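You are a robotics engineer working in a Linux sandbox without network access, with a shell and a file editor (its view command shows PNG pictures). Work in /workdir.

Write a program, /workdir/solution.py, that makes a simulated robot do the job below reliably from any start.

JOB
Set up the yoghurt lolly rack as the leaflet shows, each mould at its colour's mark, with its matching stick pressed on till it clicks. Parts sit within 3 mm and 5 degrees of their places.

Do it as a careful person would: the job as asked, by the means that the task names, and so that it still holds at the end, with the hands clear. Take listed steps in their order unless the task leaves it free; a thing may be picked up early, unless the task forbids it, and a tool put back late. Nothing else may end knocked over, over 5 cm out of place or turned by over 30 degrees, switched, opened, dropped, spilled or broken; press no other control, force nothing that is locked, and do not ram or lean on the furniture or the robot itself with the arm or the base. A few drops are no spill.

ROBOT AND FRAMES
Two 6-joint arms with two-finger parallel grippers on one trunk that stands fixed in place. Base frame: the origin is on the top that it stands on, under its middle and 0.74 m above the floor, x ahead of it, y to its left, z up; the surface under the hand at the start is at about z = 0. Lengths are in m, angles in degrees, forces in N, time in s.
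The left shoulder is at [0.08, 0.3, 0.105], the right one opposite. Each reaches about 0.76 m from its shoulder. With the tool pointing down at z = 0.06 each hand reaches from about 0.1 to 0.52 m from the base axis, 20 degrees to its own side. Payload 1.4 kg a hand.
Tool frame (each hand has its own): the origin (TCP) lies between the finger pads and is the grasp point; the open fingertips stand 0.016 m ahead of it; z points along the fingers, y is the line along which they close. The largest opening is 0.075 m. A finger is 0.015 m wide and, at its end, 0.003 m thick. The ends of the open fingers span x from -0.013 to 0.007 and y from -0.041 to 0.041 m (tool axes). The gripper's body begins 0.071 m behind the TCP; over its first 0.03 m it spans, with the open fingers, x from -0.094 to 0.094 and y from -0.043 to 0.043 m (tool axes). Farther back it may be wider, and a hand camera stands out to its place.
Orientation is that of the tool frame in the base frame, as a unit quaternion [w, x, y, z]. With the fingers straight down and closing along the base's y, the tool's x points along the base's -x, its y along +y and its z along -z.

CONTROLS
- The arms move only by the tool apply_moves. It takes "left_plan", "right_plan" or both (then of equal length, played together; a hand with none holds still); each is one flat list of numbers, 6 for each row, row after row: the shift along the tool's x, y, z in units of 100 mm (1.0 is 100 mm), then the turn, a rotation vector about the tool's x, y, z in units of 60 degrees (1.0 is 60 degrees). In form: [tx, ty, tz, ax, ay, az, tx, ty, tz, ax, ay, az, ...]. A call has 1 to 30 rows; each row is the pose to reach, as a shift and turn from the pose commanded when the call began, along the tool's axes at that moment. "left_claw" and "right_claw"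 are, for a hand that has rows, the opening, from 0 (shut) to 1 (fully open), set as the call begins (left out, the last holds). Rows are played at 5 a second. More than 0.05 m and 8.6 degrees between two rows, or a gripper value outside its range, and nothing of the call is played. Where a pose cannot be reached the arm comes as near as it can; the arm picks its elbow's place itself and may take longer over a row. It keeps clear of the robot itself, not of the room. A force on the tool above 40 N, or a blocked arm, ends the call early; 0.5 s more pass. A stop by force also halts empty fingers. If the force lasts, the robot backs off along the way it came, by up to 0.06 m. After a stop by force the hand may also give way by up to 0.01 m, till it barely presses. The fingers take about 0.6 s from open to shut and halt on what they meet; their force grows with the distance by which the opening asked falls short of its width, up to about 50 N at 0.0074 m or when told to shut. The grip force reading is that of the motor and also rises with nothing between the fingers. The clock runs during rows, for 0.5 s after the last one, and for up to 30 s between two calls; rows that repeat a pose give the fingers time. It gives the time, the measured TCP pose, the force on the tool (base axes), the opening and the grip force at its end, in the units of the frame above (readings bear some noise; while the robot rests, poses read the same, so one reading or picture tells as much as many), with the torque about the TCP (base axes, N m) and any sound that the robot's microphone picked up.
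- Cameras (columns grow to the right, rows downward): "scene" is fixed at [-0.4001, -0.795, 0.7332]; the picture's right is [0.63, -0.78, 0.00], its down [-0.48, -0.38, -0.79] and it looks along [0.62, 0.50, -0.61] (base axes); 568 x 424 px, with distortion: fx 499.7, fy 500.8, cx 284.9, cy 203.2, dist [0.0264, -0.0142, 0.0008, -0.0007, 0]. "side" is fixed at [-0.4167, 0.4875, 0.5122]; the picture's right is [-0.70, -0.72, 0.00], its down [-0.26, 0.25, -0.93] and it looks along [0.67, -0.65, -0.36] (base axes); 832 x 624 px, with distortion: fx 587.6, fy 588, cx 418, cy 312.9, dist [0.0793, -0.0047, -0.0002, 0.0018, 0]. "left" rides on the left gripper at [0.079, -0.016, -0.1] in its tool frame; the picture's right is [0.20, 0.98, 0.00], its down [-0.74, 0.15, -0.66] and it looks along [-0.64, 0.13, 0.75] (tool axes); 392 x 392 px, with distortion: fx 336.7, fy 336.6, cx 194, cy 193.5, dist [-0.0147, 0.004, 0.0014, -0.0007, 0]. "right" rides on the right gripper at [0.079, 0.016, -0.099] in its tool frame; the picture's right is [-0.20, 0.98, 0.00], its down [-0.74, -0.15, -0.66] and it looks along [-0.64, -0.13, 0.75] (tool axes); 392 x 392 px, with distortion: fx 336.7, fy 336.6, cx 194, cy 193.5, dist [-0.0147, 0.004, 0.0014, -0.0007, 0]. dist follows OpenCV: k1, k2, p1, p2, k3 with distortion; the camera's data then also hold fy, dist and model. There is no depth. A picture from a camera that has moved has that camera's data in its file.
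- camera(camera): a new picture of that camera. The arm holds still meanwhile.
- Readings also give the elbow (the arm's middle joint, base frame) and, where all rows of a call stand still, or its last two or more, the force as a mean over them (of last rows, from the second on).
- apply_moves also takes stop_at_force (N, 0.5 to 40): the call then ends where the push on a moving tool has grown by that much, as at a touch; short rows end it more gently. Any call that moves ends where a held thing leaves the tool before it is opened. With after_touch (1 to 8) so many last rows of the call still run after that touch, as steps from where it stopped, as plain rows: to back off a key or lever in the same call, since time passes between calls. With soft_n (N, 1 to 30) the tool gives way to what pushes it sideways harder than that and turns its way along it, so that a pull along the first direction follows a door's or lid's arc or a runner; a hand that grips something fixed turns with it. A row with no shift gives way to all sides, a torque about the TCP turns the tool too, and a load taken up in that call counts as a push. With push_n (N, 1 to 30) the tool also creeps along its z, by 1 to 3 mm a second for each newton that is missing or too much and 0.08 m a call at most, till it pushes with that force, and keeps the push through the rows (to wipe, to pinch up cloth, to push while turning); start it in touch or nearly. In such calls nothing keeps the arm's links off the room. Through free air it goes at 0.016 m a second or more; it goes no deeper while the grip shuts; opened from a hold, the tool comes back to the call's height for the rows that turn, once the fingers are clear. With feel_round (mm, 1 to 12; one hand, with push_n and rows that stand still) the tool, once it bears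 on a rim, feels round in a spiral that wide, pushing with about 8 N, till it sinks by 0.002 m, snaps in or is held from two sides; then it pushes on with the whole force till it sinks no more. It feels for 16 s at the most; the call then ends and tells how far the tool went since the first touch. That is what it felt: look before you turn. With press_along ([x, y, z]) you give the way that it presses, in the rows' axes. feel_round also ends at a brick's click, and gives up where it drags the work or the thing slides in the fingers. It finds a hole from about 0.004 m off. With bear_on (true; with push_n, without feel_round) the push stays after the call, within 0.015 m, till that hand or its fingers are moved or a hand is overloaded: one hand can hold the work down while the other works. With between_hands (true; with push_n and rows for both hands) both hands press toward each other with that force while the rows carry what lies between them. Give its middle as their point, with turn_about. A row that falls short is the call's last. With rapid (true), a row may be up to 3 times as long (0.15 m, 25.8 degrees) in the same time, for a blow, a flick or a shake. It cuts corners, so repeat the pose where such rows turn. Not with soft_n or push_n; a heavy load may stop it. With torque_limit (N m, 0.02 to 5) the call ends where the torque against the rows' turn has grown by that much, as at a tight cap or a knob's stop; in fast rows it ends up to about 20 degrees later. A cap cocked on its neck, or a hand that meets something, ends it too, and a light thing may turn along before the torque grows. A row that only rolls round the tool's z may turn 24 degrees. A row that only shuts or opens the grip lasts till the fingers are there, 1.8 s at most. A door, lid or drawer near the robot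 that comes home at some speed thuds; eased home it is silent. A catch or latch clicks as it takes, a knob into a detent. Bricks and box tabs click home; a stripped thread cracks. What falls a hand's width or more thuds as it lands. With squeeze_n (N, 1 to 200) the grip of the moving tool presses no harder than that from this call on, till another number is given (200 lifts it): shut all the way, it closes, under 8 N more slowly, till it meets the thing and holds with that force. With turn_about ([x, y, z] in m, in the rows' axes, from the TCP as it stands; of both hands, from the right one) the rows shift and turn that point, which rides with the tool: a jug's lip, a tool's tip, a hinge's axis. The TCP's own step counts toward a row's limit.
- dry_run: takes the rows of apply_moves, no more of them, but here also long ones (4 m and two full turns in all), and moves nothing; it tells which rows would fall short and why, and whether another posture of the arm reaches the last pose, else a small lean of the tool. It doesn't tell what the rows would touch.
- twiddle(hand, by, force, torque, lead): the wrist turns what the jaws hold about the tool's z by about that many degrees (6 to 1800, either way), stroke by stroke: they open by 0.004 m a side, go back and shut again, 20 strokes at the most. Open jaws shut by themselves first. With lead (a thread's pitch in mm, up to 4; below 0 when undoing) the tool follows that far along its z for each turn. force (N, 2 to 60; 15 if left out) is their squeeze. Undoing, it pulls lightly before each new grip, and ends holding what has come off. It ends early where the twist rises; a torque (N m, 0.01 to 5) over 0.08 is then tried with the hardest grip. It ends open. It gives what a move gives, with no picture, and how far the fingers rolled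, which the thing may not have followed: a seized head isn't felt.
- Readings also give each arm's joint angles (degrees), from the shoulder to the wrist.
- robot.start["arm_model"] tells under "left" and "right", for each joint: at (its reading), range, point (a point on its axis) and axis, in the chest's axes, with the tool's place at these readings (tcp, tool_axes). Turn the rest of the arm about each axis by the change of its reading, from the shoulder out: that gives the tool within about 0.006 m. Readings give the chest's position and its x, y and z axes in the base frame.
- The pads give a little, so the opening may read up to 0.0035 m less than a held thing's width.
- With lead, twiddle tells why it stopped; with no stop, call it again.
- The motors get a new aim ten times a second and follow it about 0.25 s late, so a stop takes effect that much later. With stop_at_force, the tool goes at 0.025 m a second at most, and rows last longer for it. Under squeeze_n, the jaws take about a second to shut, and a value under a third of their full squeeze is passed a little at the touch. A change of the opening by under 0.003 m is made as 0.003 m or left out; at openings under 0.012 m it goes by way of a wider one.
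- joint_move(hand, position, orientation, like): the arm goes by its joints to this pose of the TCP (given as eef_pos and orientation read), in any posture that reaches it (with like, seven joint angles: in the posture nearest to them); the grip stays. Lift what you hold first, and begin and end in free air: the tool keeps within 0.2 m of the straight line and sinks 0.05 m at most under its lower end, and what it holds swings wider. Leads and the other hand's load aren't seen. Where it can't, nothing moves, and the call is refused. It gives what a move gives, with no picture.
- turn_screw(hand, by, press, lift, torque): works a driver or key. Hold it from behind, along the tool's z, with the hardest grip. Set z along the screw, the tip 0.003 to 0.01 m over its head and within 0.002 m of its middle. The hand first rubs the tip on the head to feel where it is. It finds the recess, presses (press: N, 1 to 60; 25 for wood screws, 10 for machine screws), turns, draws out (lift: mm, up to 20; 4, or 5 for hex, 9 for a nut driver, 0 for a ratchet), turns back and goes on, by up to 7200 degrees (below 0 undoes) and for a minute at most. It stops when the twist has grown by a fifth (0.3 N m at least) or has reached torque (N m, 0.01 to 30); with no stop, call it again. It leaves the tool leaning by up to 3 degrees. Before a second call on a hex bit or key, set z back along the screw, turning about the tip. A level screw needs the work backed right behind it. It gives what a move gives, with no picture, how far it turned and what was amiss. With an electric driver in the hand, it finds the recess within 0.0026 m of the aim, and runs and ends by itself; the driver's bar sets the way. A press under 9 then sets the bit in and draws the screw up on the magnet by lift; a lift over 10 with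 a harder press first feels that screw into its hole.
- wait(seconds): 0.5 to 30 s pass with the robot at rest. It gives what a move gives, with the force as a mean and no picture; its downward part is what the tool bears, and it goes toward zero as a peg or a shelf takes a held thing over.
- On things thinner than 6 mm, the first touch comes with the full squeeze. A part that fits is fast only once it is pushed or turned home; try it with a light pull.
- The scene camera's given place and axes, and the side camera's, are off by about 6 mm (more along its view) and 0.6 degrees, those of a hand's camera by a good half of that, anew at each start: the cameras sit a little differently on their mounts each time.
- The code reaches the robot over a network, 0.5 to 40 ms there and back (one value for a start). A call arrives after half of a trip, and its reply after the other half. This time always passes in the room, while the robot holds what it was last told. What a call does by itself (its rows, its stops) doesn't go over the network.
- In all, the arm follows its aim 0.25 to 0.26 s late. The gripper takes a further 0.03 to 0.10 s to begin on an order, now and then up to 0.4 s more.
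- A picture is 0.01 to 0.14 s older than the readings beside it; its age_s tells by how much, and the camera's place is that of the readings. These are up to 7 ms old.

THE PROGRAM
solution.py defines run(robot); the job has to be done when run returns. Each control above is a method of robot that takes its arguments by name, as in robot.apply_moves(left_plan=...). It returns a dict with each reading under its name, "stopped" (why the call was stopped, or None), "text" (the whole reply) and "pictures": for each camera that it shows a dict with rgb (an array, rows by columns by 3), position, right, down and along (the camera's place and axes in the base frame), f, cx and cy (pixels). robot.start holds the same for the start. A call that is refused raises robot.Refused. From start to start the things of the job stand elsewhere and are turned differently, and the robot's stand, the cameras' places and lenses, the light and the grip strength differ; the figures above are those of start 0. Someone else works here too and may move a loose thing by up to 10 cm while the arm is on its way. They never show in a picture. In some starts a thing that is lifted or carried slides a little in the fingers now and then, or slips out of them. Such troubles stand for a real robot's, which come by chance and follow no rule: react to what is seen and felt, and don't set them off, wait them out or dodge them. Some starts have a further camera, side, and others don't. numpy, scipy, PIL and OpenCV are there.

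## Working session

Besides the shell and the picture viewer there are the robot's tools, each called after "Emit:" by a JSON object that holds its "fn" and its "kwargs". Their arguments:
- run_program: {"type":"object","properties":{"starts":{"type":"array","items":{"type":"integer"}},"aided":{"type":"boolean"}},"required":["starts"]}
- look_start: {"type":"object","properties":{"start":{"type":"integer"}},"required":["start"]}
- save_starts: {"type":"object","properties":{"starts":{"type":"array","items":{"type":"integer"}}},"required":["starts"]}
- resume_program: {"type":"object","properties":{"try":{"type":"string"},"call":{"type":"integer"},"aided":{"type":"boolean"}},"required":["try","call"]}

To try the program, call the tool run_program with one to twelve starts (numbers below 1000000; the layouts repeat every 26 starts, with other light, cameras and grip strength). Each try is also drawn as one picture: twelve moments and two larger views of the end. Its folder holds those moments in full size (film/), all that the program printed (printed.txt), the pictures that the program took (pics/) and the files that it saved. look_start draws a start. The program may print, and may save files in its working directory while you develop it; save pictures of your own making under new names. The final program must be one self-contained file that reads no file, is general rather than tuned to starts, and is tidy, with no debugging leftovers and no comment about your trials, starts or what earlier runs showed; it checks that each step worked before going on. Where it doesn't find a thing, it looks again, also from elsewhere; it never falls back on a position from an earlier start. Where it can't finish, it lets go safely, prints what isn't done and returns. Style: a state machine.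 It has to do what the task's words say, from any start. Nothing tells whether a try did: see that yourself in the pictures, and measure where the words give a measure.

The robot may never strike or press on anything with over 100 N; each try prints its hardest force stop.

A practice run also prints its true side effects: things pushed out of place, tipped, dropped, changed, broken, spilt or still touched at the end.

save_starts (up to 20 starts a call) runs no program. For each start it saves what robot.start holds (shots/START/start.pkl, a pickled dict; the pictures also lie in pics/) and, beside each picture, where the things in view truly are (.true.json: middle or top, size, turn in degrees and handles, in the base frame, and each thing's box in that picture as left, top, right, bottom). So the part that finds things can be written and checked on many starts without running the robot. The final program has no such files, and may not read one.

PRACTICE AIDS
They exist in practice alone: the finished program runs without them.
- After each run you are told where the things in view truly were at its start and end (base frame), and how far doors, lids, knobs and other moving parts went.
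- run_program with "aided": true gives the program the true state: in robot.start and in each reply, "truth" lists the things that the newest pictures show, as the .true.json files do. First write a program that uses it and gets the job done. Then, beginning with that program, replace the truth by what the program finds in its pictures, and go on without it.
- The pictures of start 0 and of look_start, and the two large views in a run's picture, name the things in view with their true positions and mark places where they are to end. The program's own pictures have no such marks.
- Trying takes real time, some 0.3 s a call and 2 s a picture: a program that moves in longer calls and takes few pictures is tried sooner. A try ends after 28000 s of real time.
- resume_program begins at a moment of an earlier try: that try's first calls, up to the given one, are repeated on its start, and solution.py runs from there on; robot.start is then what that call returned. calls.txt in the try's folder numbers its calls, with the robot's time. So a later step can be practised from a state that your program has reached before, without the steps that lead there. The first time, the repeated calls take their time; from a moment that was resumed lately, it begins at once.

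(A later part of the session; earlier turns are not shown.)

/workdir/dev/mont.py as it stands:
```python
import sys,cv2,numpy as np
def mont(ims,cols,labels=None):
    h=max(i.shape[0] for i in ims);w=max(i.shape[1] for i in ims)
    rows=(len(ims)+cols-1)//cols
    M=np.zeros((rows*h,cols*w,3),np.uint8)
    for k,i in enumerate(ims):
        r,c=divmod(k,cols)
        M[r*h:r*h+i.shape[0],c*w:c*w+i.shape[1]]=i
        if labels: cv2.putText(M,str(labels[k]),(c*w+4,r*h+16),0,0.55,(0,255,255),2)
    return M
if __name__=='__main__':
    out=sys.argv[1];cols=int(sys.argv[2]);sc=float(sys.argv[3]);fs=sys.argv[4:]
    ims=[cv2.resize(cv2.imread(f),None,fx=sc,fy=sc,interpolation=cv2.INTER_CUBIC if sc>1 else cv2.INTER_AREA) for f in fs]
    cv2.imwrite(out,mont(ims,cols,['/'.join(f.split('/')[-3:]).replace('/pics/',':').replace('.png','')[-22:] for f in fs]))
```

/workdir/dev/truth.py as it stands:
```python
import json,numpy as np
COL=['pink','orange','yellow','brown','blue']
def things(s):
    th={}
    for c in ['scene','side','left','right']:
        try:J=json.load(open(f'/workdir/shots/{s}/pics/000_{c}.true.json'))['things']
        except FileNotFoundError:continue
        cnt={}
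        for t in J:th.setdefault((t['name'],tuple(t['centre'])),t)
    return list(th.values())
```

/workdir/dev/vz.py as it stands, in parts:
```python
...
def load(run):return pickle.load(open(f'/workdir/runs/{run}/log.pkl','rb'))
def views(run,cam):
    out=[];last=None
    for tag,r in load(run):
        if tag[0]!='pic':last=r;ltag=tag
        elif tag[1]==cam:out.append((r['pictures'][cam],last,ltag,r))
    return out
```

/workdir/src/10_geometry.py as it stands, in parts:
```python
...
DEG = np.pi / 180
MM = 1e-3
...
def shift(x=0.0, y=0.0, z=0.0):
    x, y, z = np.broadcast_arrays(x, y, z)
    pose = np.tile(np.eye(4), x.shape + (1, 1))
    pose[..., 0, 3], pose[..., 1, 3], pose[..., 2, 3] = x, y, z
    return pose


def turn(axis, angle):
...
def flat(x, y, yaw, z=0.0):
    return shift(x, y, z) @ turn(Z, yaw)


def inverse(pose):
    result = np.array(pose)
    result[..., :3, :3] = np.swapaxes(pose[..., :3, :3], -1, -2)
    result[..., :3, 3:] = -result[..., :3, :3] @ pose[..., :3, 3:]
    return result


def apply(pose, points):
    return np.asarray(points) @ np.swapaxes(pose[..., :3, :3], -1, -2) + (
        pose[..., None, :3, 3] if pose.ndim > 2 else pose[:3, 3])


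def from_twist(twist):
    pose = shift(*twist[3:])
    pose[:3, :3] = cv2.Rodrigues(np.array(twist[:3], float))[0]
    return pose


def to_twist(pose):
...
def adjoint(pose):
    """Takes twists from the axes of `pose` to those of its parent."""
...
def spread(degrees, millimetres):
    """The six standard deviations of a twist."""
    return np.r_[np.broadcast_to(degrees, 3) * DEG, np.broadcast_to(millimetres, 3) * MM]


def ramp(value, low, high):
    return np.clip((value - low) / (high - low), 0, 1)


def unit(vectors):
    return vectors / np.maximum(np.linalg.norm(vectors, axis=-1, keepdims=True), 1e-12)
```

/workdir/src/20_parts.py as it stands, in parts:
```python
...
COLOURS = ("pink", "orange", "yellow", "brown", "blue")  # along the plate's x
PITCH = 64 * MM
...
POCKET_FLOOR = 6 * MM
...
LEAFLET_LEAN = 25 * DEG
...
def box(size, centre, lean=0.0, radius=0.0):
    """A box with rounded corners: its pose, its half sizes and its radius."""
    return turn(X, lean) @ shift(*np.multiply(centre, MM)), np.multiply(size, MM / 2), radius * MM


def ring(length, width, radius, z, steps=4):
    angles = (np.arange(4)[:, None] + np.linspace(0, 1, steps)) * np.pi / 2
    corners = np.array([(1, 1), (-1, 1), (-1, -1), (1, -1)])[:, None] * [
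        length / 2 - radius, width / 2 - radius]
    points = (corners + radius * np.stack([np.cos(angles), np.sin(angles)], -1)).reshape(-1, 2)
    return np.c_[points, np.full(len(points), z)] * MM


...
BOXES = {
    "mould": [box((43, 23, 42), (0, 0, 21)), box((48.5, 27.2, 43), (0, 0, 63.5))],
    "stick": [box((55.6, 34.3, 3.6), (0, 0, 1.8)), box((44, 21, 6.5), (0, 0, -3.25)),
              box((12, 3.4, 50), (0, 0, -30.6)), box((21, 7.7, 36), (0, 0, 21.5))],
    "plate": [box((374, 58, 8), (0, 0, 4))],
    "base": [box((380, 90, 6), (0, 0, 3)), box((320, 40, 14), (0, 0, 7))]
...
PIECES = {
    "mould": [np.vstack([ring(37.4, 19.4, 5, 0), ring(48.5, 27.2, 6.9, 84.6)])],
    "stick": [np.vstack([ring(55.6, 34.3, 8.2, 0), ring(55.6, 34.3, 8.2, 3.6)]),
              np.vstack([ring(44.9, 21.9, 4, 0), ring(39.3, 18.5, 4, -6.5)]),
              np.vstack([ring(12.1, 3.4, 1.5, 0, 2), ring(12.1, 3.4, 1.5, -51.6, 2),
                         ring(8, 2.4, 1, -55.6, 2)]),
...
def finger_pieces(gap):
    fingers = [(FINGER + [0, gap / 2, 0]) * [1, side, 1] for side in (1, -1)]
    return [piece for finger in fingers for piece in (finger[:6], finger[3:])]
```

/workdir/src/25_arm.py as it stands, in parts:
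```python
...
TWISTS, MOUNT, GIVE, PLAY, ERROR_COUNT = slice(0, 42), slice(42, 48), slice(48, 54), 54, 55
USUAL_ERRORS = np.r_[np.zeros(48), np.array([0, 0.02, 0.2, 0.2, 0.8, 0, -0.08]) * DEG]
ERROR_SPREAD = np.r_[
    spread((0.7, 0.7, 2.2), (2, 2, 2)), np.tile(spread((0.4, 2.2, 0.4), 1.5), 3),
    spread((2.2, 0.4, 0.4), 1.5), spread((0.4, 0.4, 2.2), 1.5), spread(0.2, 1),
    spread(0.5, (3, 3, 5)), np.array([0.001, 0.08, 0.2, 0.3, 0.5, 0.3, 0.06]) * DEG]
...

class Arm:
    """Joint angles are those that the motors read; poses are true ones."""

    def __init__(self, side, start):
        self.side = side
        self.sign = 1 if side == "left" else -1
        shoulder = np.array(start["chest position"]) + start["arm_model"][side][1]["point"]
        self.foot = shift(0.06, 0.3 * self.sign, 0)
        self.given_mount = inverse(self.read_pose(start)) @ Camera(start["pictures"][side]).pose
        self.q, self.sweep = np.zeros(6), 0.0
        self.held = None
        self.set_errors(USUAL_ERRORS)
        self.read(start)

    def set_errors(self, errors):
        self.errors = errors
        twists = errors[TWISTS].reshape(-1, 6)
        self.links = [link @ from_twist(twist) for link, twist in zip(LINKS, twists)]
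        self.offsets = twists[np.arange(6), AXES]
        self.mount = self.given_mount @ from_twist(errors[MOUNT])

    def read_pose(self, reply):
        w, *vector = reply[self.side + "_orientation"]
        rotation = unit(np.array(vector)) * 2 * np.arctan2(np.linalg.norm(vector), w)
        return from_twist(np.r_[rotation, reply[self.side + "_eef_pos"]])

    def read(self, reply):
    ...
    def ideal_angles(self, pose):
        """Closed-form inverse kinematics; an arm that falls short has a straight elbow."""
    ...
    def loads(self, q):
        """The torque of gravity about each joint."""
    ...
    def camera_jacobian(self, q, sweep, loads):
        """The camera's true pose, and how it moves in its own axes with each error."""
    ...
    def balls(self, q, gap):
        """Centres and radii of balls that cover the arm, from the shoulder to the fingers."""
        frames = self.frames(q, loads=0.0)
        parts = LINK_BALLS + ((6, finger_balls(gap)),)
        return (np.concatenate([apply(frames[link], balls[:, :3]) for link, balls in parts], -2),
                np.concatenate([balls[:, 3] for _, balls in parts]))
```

View /workdir/tmp/a.png

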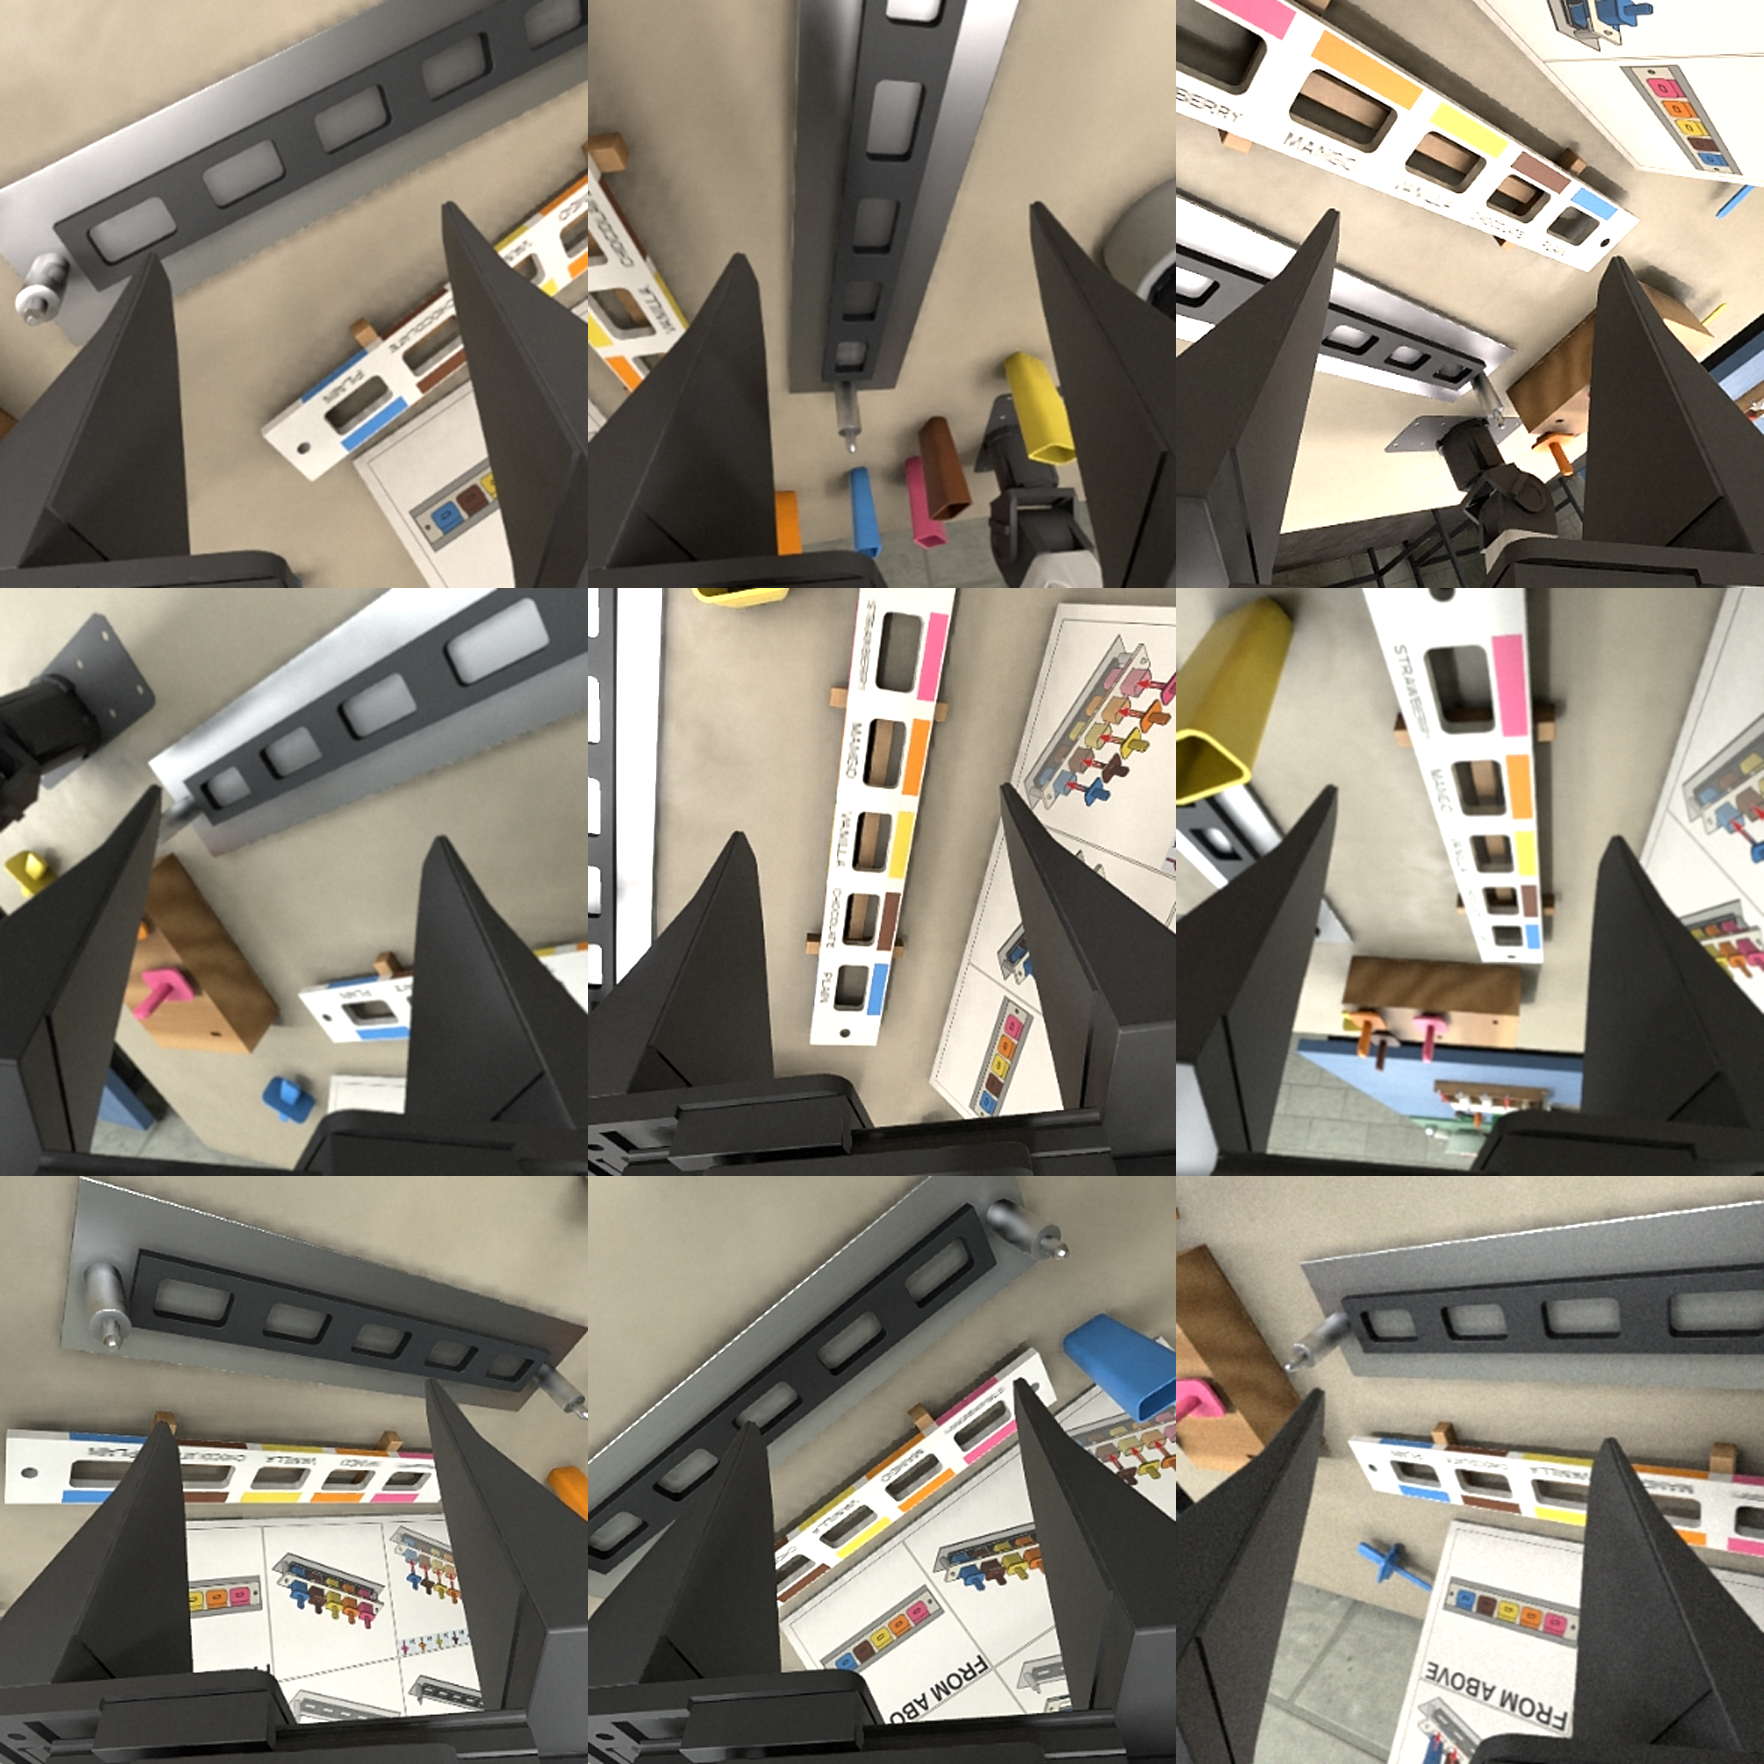

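```bash
cd /workdir && python - <<'E'
import re
p='src/25_arm.py';s=open(p).read()
s=s.replace('''        self.sign = 1 if side == "left" else -1
        shoulder = np.array(start["chest position"]) + start["arm_model"][side][1]["point"]
        self.foot = shift(0.06, 0.3 * self.sign, 0)
        self.given_mount = inverse(self.read_pose(start)) @ Camera(start["pictures"][side]).pose
''','''        self.foot = shift(*start["arm_model"][side]["point"][0][:2])
        self.given_mount = inverse(self.read_pose(start)) @ camera_pose(start["pictures"][side])
''')
s=s.replace('''class Arm:
''','''def camera_pose(picture):
    left, _, right = np.linalg.svd(np.array([picture[axis] for axis in ("right", "down", "along")]).T)
    pose = shift(*picture["position"])
    pose[:3, :3] = left @ right
    return pose


class Arm:
''')
open(p,'w').write(s)
p='src/10_geometry.py';s=open(p).read()
s+='''

def cross(a, b):
    return a[..., [1, 2, 0]] * b[..., [2, 0, 1]] - a[..., [2, 0, 1]] * b[..., [1, 2, 0]]


def rotation_of(pose):
    return shift(*-pose[:3, 3]) @ pose


class Boxes:
    """A set of boxes with rounded corners."""

    def __init__(self, boxes):
        self.backs = inverse(np.array([pose for pose, _, _ in boxes]))
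        self.halves = np.array([half for _, half, _ in boxes])
        self.radii = np.array([radius for _, _, radius in boxes])

    def distances(self, points, chosen=slice(None)):
        """Signed distances, one row for each box."""
        beyond = np.abs(apply(self.backs[chosen], points)) - self.halves[chosen, None]
        x, y, z = np.moveaxis(beyond, -1, 0)
        outside = np.sqrt(np.maximum(x, 0) ** 2 + np.maximum(y, 0) ** 2 + np.maximum(z, 0) ** 2)
        inside = np.minimum(np.maximum(np.maximum(x, y), z), 0)
        return outside + inside - self.radii[chosen, None]

    def hide(self, eye, points, margin=1 * MM):
        """Which points lie in or behind a box, as seen from the eye."""
        origins = apply(self.backs, eye[None])
        steps = apply(self.backs, points) - origins + 1e-12
        halves = (self.halves + 0.85 * self.radii[:, None] + margin)[:, None] * np.sign(steps)
        enter, leave = ((-halves - origins) / steps).max(-1), ((halves - origins) / steps).min(-1)
        return ((enter < leave) & (enter < 1) & (enter > 0)).any(0)
'''
open(p,'w').write(s)
E
cat > src/30_vision.py <<'E'


# --------------------------------------------------------------------------
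# Pictures, and the fitting of a part's edges to one of them.
# --------------------------------------------------------------------------

# Hue from, hue to (degrees) and least saturation, in logarithmic chroma.
HUES = {"pink": (-65, -8, 0.3), "orange": (50, 77, 0.62), "yellow": (77, 108, 0.42),
        "brown": (-5, 38, 0.17), "blue": (-170, -110, 0.28), "wood": (36, 70, 0.2)}
CHANNELS = {name: index for index, name in enumerate([*HUES, "light", "dark"])}
TABLE_CHROMA = (0.05, 0.17)
GRIPPER_ROW = 0.83  # the share of a picture's rows that the gripper's body leaves free


def chroma(image):
    logs = np.log(image + 6)
    return logs[..., :2] - logs[..., 1:]


class View:
    """A picture of a hand's camera, with the state of the arm that took it."""

    def __init__(self, picture, arm):
        self.arm, self.gap, self.sweep = arm, arm.gap, arm.sweep
        self.q = arm.ideal_angles(camera_pose(picture) @ inverse(arm.given_mount))
        self.loads = arm.loads(self.q)
        self.focal = np.array([picture["f"], picture.get("fy", picture["f"])])
        self.centre = np.array([picture["cx"], picture["cy"]])
        self.size = np.array(picture["rgb"].shape[1::-1])
        matrix = np.r_[np.c_[np.diag(self.focal), self.centre], [(0, 0, 1)]]
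        maps = cv2.initUndistortRectifyMap(matrix, np.array(picture.get("dist", np.zeros(5)), float),
                                           None, matrix, tuple(map(int, self.size)), cv2.CV_32FC1)
        image = cv2.remap(picture["rgb"].astype(np.float32), *maps, cv2.INTER_CUBIC,
                          borderMode=cv2.BORDER_REPLICATE)
        self.image = cv2.GaussianBlur(np.maximum(image, 0), (0, 0), 0.6)
        self.sightings, self.weight = [], 1.0
        self.refresh()
        self.features = self.measure_features()

    def refresh(self):
        self.pose, self.jacobian = self.arm.camera_jacobian(self.q, self.sweep, self.loads)

    def measure_features(self):
        """For each channel, how much each pixel belongs to it; the table sets the white point."""
        tint = chroma(cv2.GaussianBlur(self.image, (0, 0), 0.5))
        plain = tint[(np.linalg.norm(tint - TABLE_CHROMA, axis=-1) < 0.2) & (self.image[..., 1] > 70)]
        tint -= np.median(plain[::7], 0) if len(plain) > 500 else TABLE_CHROMA
        hue = np.arctan2(tint[..., 1], tint[..., 0]) / DEG
        saturation = np.hypot(tint[..., 0], tint[..., 1])
        maps = [ramp(hue, low - 4, low + 4) * ramp(hue, high + 4, high - 4)
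                * ramp(saturation, 0.7 * least, 1.2 * least) for low, high, least in HUES.values()]
        light = 4 * np.log(self.image.mean(-1) + 10)
        return np.array(maps + [light, -light], np.float32)

    def cover_gripper(self):
        covered = np.zeros(self.size[::-1], np.uint8)
        for piece in finger_pieces(self.gap):
            fill(covered, self.project(apply(inverse(self.arm.mount), piece)))
        self.covered = cv2.dilate(covered, np.ones((7, 7), np.uint8)) > 0
        self.covered[int(GRIPPER_ROW * self.size[1]):] = True

    def project(self, points):
        return points[..., :2] / np.maximum(points[..., 2:], 0.01) * self.focal + self.centre

    def on_level(self, pixel, height):
        """The point at this height above the table that shows at this pixel."""
        ray = self.pose[:3, :3] @ np.r_[(pixel - self.centre) / self.focal, 1]
        return self.pose[:3, 3] + ray * (height - self.pose[2, 3]) / min(ray[2], -0.05)

    def inside(self, pixels):
        return ((pixels > 3) & (pixels < self.size - 4)).all(-1)

    def index(self, pixels):
        pixels = np.clip(pixels + 0.5, 0, self.size - 1).astype(int)
        return pixels[..., 1], pixels[..., 0]

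    def shows(self, pixels):
        return self.inside(pixels) & ~self.covered[self.index(pixels)]

    def evidence(self, pixels, normals, channels):
        """How well the picture has an edge at each pixel, from -1 to 1."""
        inner = self.features[(channels, *self.index(pixels - 2 * normals))]
        outer = self.features[(channels, *self.index(pixels + 2 * normals))]
        return np.clip(inner - outer, -1, 1)

    def find_edges(self, pixels, normals, channels, reach):
        """How far along each normal the edge lies, and whether there is one."""
        steps = np.arange(-reach - 2.5, reach + 2.6, 0.5)
        lines = (pixels[:, None] + steps[:, None] * normals[:, None]).astype(np.float32)
        rows = lines + np.c_[0 * channels, channels * self.size[1]].astype(np.float32)[:, None]
        profile = cv2.remap(self.features.reshape(-1, self.size[0]), rows, None, cv2.INTER_LINEAR)
        sums, middle = np.cumsum(profile, 1), np.arange(5, len(steps) - 5)
        drop = (sums[:, middle - 1] - sums[:, middle - 5] - sums[:, middle + 4] + sums[:, middle]) / 4
        best = (np.sqrt(np.maximum(drop, 0)) * np.exp(-0.4 * (steps[middle] / reach) ** 2)).argmax(1)
        each = np.arange(len(pixels))
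        colours = cv2.remap(self.image, lines, None, cv2.INTER_CUBIC)
        slope = np.linalg.norm(np.gradient(colours, axis=1), axis=2)
        peak = slope[each[:, None], middle[best, None] + np.arange(-3, 4)].argmax(1)
        found = (drop[each, best] > 0.3) & (peak > 0) & (peak < 6)
        peak = middle[best] + peak - 3
        before, top, after = (slope[each, peak + k] for k in (-1, 0, 1))
        fraction = (before - after) / np.minimum(before - 2 * top + after, -1e-6)
        return steps[peak] + 0.25 * np.clip(fraction, -1, 1), found


def fill(mask, pixels):
    hull = cv2.convexHull(np.round(np.clip(pixels, -2000, 2000) * 16).astype(np.int32))
    cv2.fillConvexPoly(mask, hull, 1, shift=4)


class Outline:
    """The outer edge of some convex pieces that stand out in one channel."""

    def __init__(self, pieces, channel):
        self.pieces, self.channel = pieces, CHANNELS[channel]
        self.corners = np.vstack(pieces)

    def trace(self, view, pose):
        """Points of the edge in the part's axes, with normals in the picture and channels."""
        hulls = []
        for piece in self.pieces:
            seen = apply(pose, piece)
            pixels = view.project(seen)
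            order = cv2.convexHull(pixels.astype(np.float32), returnPoints=False).ravel()
            sides = np.roll(pixels[order], -1, 0) - pixels[order]
            hulls.append((piece[order], seen[order, 2], pixels[order], sides, unit(sides[:, ::-1] * [1, -1])))
        ends = [np.r_[0, np.cumsum(np.linalg.norm(hull[3], axis=1))] for hull in hulls]
        spacing = max(2.5, sum(end[-1] for end in ends) / 300)
        points, normals = [], []
        for hull, end in zip(hulls, ends):
            corners, depths, pixels, sides, outward = hull
            along = np.arange(spacing / 2, end[-1], spacing)
            side = np.searchsorted(end, along) - 1
            share, following = (along - end[side]) / np.diff(end)[side], (side + 1) % len(corners)
            beside = pixels[side] + share[:, None] * sides[side] + 1.5 * outward[side]
            free = np.ones(len(side), bool)
            for other in hulls:
                if other is not hull:
                    free &= (beside @ other[4].T - (other[2] * other[4]).sum(1)).max(1) > 0.5
            share = share * depths[side] / (share * depths[side] + (1 - share) * depths[following])
            points.append((corners[side] + share[:, None] * (corners[following] - corners[side]))[free])
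            normals.append(outward[side][free])
        points = np.vstack(points)
        return points, np.vstack(normals), np.full(len(points), self.channel)


class Drawing:
    """Level edges of a part. An edge above a wall moves to its foot where the wall shows."""

    def __init__(self, edges):
        edges = np.vstack(edges)
        self.corners, self.outward = edges[:, :3], edges[:, 3:6]
        self.walls, self.channels = edges[:, 6], edges[:, 7].astype(int)

    def trace(self, view, pose):
        eye = inverse(pose)[:3, 3]
        points = self.corners.copy()
        points[:, 2] -= self.walls * (((eye - points) * self.outward).sum(1) > 0)
        pixels = view.project(apply(pose, points))
        along = view.project(apply(pose, points + 1e-4 * self.outward[:, [1, 0, 2]] * [1, -1, 0])) - pixels
        return points, unit(along[:, ::-1] * [1, -1]), self.channels


def edge_loop(length, width, radius, centre, channel, hole=False, wall=0.0, spacing=4.0):
    """Rows of a Drawing round a rectangle; the channel is strong on the side of the material."""
    corners = ring(length, width, radius, 0, 5) / MM
    sides = np.roll(corners, -1, 0) - corners
    ends = np.r_[0, np.cumsum(np.linalg.norm(sides, axis=1))]
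    along = np.arange(spacing / 2, ends[-1], spacing)
    side = np.searchsorted(ends, along) - 1
    direction = unit(sides[side])
    points = (corners[side] + (along - ends[side])[:, None] * direction + centre) * MM
    outward = direction[:, [1, 0, 2]] * [1, -1, 0] * (-1 if hole else 1)
    return np.c_[points, outward, np.full((len(side), 2), (wall * MM, CHANNELS[channel]))]


def plate_drawing():
    rim = edge_loop(374, 57.8, 0, (0, 0, 8), "light", spacing=6)
    edges = [rim[(rim[:, 4] < 0.5) | (np.abs(rim[:, 0]) > 160 * MM)]]
    edges += [edge_loop(9.1, 9.1, 4.55, (x, 0, 8), "light", True, spacing=3) for x in (-174, 174)]
    for index, colour in enumerate(COLOURS):
        x = (index - 2) * PITCH / MM
        mark = edge_loop(52, 11.8, 0, (x, 21.65, 8), colour, spacing=3)
        edges += [edge_loop(45.8, 25.7, 5, (x, 0, 8), "light", True), mark[mark[:, 4] < 0.5]]
    return Drawing(edges)


def base_drawing():
    top, wall = 14, 14 - POCKET_FLOOR / MM
    return Drawing([edge_loop(320, 40, 0, (0, 0, top), "dark", wall=wall, spacing=6)] + [
        edge_loop(41, 22.2, 5, (k * PITCH / MM, 0, top), "dark", True, wall) for k in range(-2, 3)])


def model_of(kind, colour):
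    if colour:
        return Outline(PIECES[kind], colour)
    if kind == "block":
        return Outline([np.vstack([ring(150, 190, 0, z, 1) for z in (0, 56)])], "wood")
    if kind == "leaflet":
        sheet = apply(turn(X, np.pi / 2 - LEAFLET_LEAN) @ shift(y=0.146), ring(420, 292, 0, 0, 1))
        return Outline([sheet], "light")
    return {"plate": plate_drawing, "base": base_drawing, "rest": lambda: None}[kind]()


def pixel_motion(view, pose, points):
    """How the pixels of these points move with a twist of the part (points x 2 x 6)."""
    seen = apply(pose, points)
    depth = np.maximum(seen[:, 2, None, None], 0.01)
    slopes = (pose[:2, :3] - seen[:, :2, None] / depth * pose[2, :3]) * view.focal[:, None] / depth
    return np.concatenate([cross(points[:, None], slopes), slopes], -1)


class Fit:
    """A model's pose in a camera's axes, fitted from a guess with this covariance.

    `count` of its edge points should show (`showing` is their share of all), and
    `share` of those do; `root` weighs a twist away from the fitted pose.
    """

    def __init__(self, view, model, guess, covariance, blockers=None):
        self.view, self.model, self.blockers = view, model, blockers
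        self.guess, self.pose, self.covariance = guess, guess, covariance
        self.count, self.share, self.showing, self.surprise = 0, 0.0, 0.0, 0.0
        if self.trace():
            reach = self.search()
            for reach in [r for r in (9, 6) if r <= reach] + [4, 3, 2, 2]:
                if not self.step(reach):
                    break

    def trace(self):
        view, corners = self.view, apply(self.pose, self.model.corners)
        pixels = view.project(corners[corners[:, 2] > 0.03])
        if not len(pixels) or (pixels.max(0) < 0).any() or (pixels.min(0) > view.size).any():
            return False
        points, normals, channels = self.model.trace(view, self.pose)
        pixels = view.project(apply(self.pose, points))
        shown = view.inside(pixels) & (apply(self.pose, points)[:, 2] > 0.03)
        if self.blockers is not None:
            shown &= view.shows(pixels + 2 * normals) & view.shows(pixels - 2 * normals)
            shown &= ~self.blockers.hide(view.pose[:3, 3], apply(view.pose @ self.pose, points))
        else:
            shown &= pixels[:, 1] < 0.75 * view.size[1]
        self.count, self.showing, self.share = shown.sum(), shown.sum() / max(len(shown), 1), 0.0
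        self.pixels, self.normals, self.channels = pixels[shown], normals[shown], channels[shown]
        self.motion = pixel_motion(view, self.pose, points[shown])
        return self.count >= 16

    def search(self):
        """Slides the edges over the picture; returns how far off they may still be."""
        every = slice(None, None, max(1, self.count // 70))
        pixels, normals, channels = self.pixels[every], self.normals[every], self.channels[every]
        motion, mean = self.motion[every], self.motion.mean(0)
        doubt = mean @ self.covariance @ mean.T + np.eye(2)
        gain = self.covariance @ mean.T @ np.linalg.inv(doubt)
        twists = np.random.default_rng(0).normal(size=(14, 6)) @ np.linalg.cholesky(self.covariance).T
        twists -= twists @ (gain @ mean).T
        warp = np.sqrt(np.mean(np.einsum("nij,kj,ni->kn", motion, twists, normals) ** 2))
        radius = min(3 * np.sqrt(np.linalg.eigvalsh(doubt)[1]), 56)
        if radius > 5:
            steps = np.arange(-radius, radius + 1, max(2, radius / 18))
            slides = np.stack(np.meshgrid(steps, steps), -1).reshape(-1, 2)
            penalty = 0.01 * (slides @ np.linalg.inv(doubt) * slides).sum(1)
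            best = -np.inf
            for twist in [np.zeros(6), *twists][:15 if warp > 2.5 else 1]:
                slid = pixels + motion @ twist + slides[:, None]
                found = self.view.evidence(slid, normals, channels) * self.view.inside(slid)
                scores = found.mean(1) - penalty
                if scores.max() > best:
                    best = scores.max()
                    self.pose = self.guess @ from_twist(twist + gain @ slides[scores.argmax()])
        return 3 * warp + 3

    def step(self, reach):
        if not self.trace():
            return False
        offsets, found = self.view.find_edges(self.pixels, self.normals, self.channels, reach)
        slopes = np.einsum("nij,ni->nj", self.motion, self.normals)
        moved, prior = to_twist(inverse(self.guess) @ self.pose), np.linalg.inv(self.covariance)
        noise = 0.17 * reach * np.sqrt(max(1, found.sum() / 25))
        twist = np.zeros(6)
        for _ in range(3):
            weights = found / noise / np.sqrt(1 + ((offsets - slopes @ twist) / (reach / 3)) ** 2)
            rows = slopes * weights[:, None]
            twist = np.linalg.solve(rows.T @ rows + prior, rows.T @ (offsets * weights) - prior @ moved)
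        left = offsets - slopes @ twist
        self.pose = self.pose @ from_twist(twist)
        self.share = np.mean(found & (np.abs(left) < 1.0))
        self.surprise = np.sqrt((moved + twist) @ prior @ (moved + twist))
        self.root = np.linalg.qr(np.c_[rows, -left * weights], mode="r")[:6]
        return True

    def good(self, share=0.55):
        return self.share >= share and self.surprise < 5
E
cat > src/40_world.py <<'E'


# --------------------------------------------------------------------------
# What is known of the room. The arms' errors and the places of the things are
# adjusted together, so that they explain all pictures taken so far.
# --------------------------------------------------------------------------

LEVEL = spread((0.05, 0.05, 30), (50, 50, 0.2))  # how well a resting place is known, in room axes
ROUGHLY_LEVEL = spread((4, 4, 30), (50, 50, 2))
PICTURE_NOISE = spread(0.12, 0.4)  # of an arm's pose, beyond its modelled errors
FIT_NOISE = spread(0.12, 0.15)
NUDGE = spread(0.5, 0.8)  # what a thing may have moved by unnoticed


class Place:
    """Where a thing rests for a while. Its twists are in room axes, about its origin."""

    def __init__(self, pose, doubt):
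        self.pose, self.first_guess, self.doubt = pose, pose, doubt
        self.columns = None

    def drift(self):
        turned = to_twist(self.pose @ inverse(self.first_guess))[:3]
        return np.r_[turned, self.pose[:3, 3] - self.first_guess[:3, 3]]


class Thing:
    def __init__(self, kind, colour=None):
        self.kind, self.colour = kind, colour
        self.name = f"{colour} {kind}" if colour else kind
        self.model = model_of(kind, colour)
        self.place = None  # while it rests somewhere known
        self.holder = self.grip = None  # while it is held: the arm, and its pose in the tool
        self.fit = None  # the latest good one
        self.lost = False

    @property
    def pose(self):
        return self.holder.pose() @ self.grip if self.holder else self.place.pose

    def boxes(self, pose=None):
        pose = self.pose if pose is None else pose
        return [(pose @ part, half, radius) for part, half, radius in BOXES[self.kind]]


class World:
    def __init__(self, start):
        self.arms = [Arm(side, start) for side in ("left", "right")]
        self.plate, self.base, self.rest, self.block, self.leaflet = (
            Thing(kind) for kind in ("plate", "base", "rest", "block", "leaflet"))
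        self.moulds = [Thing("mould", colour) for colour in COLOURS]
        self.sticks = [Thing("stick", colour) for colour in COLOURS]
        self.things = [self.plate, self.base, self.rest, self.block, self.leaflet,
                       *self.moulds, *self.sticks]
        for index, arm in enumerate(self.arms):
            arm.columns = np.arange(ERROR_COUNT) + index * ERROR_COUNT
        self.views, self.places = [], []
        self.covariance = np.diag(np.tile(ERROR_SPREAD, 2) ** 2)

    def put(self, thing, pose, doubt):
        """Gives a thing a new place."""
        thing.place, thing.fit, thing.lost = Place(pose, doubt), None, False
        thing.place.columns = len(self.covariance) + np.arange(6)
        self.places.append(thing.place)
        self.covariance = np.pad(self.covariance, (0, 6))
        self.covariance[-6:, -6:] = np.diag(np.minimum(doubt, spread(4, 5)) ** 2)

    def boxes(self, but=()):
        """The room's furniture, the robot's stand, and all things at rest."""
        boxes = STAND + [(arm.foot @ pose, half, radius) for arm in self.arms for pose, half, radius in FOOT]
        return boxes + [part for thing in self.things if thing.place and thing not in but
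                        for part in thing.boxes()]

    def blockers(self, thing):
        but = (thing, self.rest, self.base) if thing is self.plate else (thing,)
        held = [part for arm in self.arms if arm.held not in (None, thing) for part in arm.held.boxes()]
        return Boxes(self.boxes(but) + held)

    def slopes(self, view, pose):
        """How a pose in the view changes with the camera's twist and with that of its place."""
        return -adjoint(inverse(pose) @ view.pose), adjoint(inverse(rotation_of(pose)))

    def fit_at(self, view, thing, pose, doubt=None):
        """Fits a thing at its place or, given a doubt, at a pose that is only supposed."""
        by_camera, by_place = self.slopes(view, pose)
        slopes, columns = by_camera @ view.jacobian, view.arm.columns
        if doubt is None:
            slopes, columns, doubt = np.c_[slopes, by_place], np.r_[columns, thing.place.columns], NUDGE
        covariance = (slopes @ self.covariance[np.ix_(columns, columns)] @ slopes.T
                      + by_camera * PICTURE_NOISE ** 2 @ by_camera.T + by_place * doubt ** 2 @ by_place.T)
        return Fit(view, thing.model, inverse(view.pose) @ pose, covariance, self.blockers(thing))

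    def add_view(self, picture, arm):
        view = View(picture, arm)
        earlier = [other for other in self.views if other.arm is arm and abs(other.gap - view.gap) < 0.02]
        self.views.append(view)
        if arm.held is None and len(earlier) < 4:
            columns, slopes = arm.columns[MOUNT], adjoint(arm.mount)
            covariance = slopes @ self.covariance[np.ix_(columns, columns)] @ slopes.T
            fit = Fit(view, Outline(finger_pieces(view.gap), "dark"), inverse(arm.mount),
                      covariance + np.diag(spread(0.3, 0.5) ** 2))
            if fit.good(0.45):
                self.record(fit, None)
                self.adjust()
        view.cover_gripper()
        return view

    def record(self, fit, place):
        """Keeps a fit of the thing at this place, or of the fingers, for the adjustment."""
        noise = FIT_NOISE * (1 if place else 3)
        blur = np.eye(6) + fit.root[:, :6] * noise ** 2 @ fit.root[:, :6].T
        root = np.linalg.solve(np.linalg.cholesky(blur), fit.root)
        fit.view.sightings.append((place, inverse(fit.pose), root))
        fit.view.weight = None

    def sight(self, view, thing):
        """Looks for a thing at its place; returns the fit, good or not."""
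        fit = self.fit_at(view, thing, thing.place.pose)
        if fit.good() and not any(place is thing.place for place, _, _ in view.sightings):
            self.record(fit, thing.place)
            thing.fit, thing.lost = fit, False
        return fit

    def equations(self, view):
        """A view's whitened misfits, their slopes, and the unknowns that these belong to."""
        count = len(view.sightings)
        misfits, slopes = np.zeros(6 * count), np.zeros((6 * count, ERROR_COUNT + 6 * count))
        shared, columns = np.zeros((6 * count, 6)), [view.arm.columns]
        for index, (place, back, root) in enumerate(view.sightings):
            rows = slice(6 * index, 6 * index + 6)
            if place:
                by_camera, by_place = self.slopes(view, place.pose)
                pose, shared[rows] = inverse(view.pose) @ place.pose, root[:, :6] @ by_camera
                slopes[rows, :ERROR_COUNT] = shared[rows] @ view.jacobian
                slopes[rows, ERROR_COUNT + rows.start:][:, :6] = root[:, :6] @ by_place
            else:
                pose = inverse(view.arm.mount)
                slopes[rows, MOUNT] = -root[:, :6] @ adjoint(view.arm.mount)
            columns.append(place.columns if place else np.full(6, -1))
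            misfits[rows] = root @ np.r_[to_twist(back @ pose), 1]
        whiten = np.linalg.inv(np.linalg.cholesky(np.eye(6 * count) + shared * PICTURE_NOISE ** 2 @ shared.T))
        columns = np.concatenate(columns)
        return whiten @ misfits, whiten @ slopes[:, columns >= 0], columns[columns >= 0]

    def adjust(self, rounds=1):
        doubts = np.concatenate([ERROR_SPREAD] * 2 + [place.doubt for place in self.places])
        for _ in range(rounds):
            drifts = [arm.errors - USUAL_ERRORS for arm in self.arms] + [p.drift() for p in self.places]
            normal, gradient = np.diag(doubts ** -2.0), np.concatenate(drifts) / doubts ** 2
            for view in self.views:
                if view.sightings:
                    misfits, slopes, columns = self.equations(view)
                    view.weight = 1 / (1 + np.mean(misfits ** 2) / 4) if view.weight else 1.0
                    normal[np.ix_(columns, columns)] += view.weight * slopes.T @ slopes
                    gradient[columns] += view.weight * slopes.T @ misfits
            self.covariance = np.linalg.inv(normal)
            step = -self.covariance @ gradient
            for arm in self.arms:
                arm.set_errors(arm.errors + step[arm.columns])
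            for place in self.places:
                place.pose = shift(*place.pose[:3, 3]) @ from_twist(step[place.columns]) @ rotation_of(place.pose)
            for view in self.views:
                view.refresh()
E
cat >> src/20_parts.py <<'E'


# The camera pole in the middle of the robot, and the foot of each arm.
STAND = [box((0, 0, 90), (0, 0, 0), radius=52),
         (turn(Y, -20 * DEG) @ shift(z=0.5), np.array([0, 0, 0.42]), 0.035)]
FOOT = [box((0, 0, 120), (0, 0, 20), radius=42), box((80, 200, 6), (0, 0, 3))]
E
cat > dev/lib.py <<'E'
import glob,sys,pickle,json,time
sys.path.insert(0,'/workdir/dev')
for _f in sorted(glob.glob('/workdir/src/*.py')):exec(compile(open(_f).read(),_f,'exec'))
from mont import mont
from truth import things as true_things
np.set_printoptions(precision=3,suppress=True,linewidth=170)
U=np.array([1/DEG]*3+[1000]*3)
def start_of(s):return pickle.load(open(f'/workdir/shots/{s}/start.pkl','rb'))
def bgr(view,k=2,gain=1.3):return cv2.resize(np.clip(view.image[...,::-1]*gain,0,255).astype(np.uint8),None,fx=k,fy=k,interpolation=cv2.INTER_CUBIC)
def dots(im,uv,k=2,col=(0,255,0),r=1):
    for u in np.clip(uv,-999,2999):cv2.circle(im,tuple(np.round((u+.5)*k-.5).astype(int).tolist()),r,col,-1)
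def fproj(c,P):
    Xc=apply(inverse(camera_pose(c)),P);z=np.maximum(Xc[:,2],1e-3);x=Xc[:,0]/z;y=Xc[:,1]/z
    k1,k2,p1,p2,k3=c['dist'];r=np.minimum(x*x+y*y,1.5);g=1+k1*r+k2*r*r
    return np.c_[c['f']*x*g+c['cx'],c['fy']*y*g+c['cy']],z
def boxedges(im,c,boxes,k,col):
    for pose,h,r in boxes:
        V=np.array(list(itertools.product((-1,1),repeat=3)))*(np.minimum(h,1)+r)
        for i in range(8):
            for b in(1,2,4):
                if not i&b:
                    uv,z=fproj(c,apply(pose,np.linspace(V[i],V[i|b],10)))
                    if (z>.05).all():cv2.polylines(im,[np.round(np.clip(uv,-3000,3000)*k).astype(np.int32)],False,col,1,cv2.LINE_AA)
E
cat > dev/t1.py <<'E'
exec(open('/workdir/dev/lib.py').read())
ims=[]
for s,cam in[(13,'side'),(16,'side'),(25,'side'),(0,'side'),(11,'scene'),(10,'side')]:
    d=start_of(s);w=World(d);c=d['pictures'][cam];k=760/c['rgb'].shape[1]
    im=cv2.resize(np.clip(c['rgb'][...,::-1]*(130/c['rgb'].mean()),0,255).astype(np.uint8),None,fx=k,fy=k)
    for a in w.arms:
        P,r=a.balls(a.q,.075);uv,z=fproj(c,P)
        for u,zz,rr in zip(uv,z,r):
            if rr>.008 and zz>.05:cv2.circle(im,tuple((u*k).astype(int).tolist()),int(rr/zz*c['f']*k),(0,255,0),1)
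    t=[t for t in true_things(s) if t['name']=='leaflet'][0];w.put(w.leaflet,flat(*t['centre'][:2],t['yaw']*DEG)@shift(y=-.0965),LEVEL)
    boxedges(im,c,w.boxes(),k,(0,0,255));ims.append(im[:570])
cv2.imwrite('/workdir/tmp/a.png',mont(ims,3))
E
python dev/t1.py
```

```text
(no output)
```

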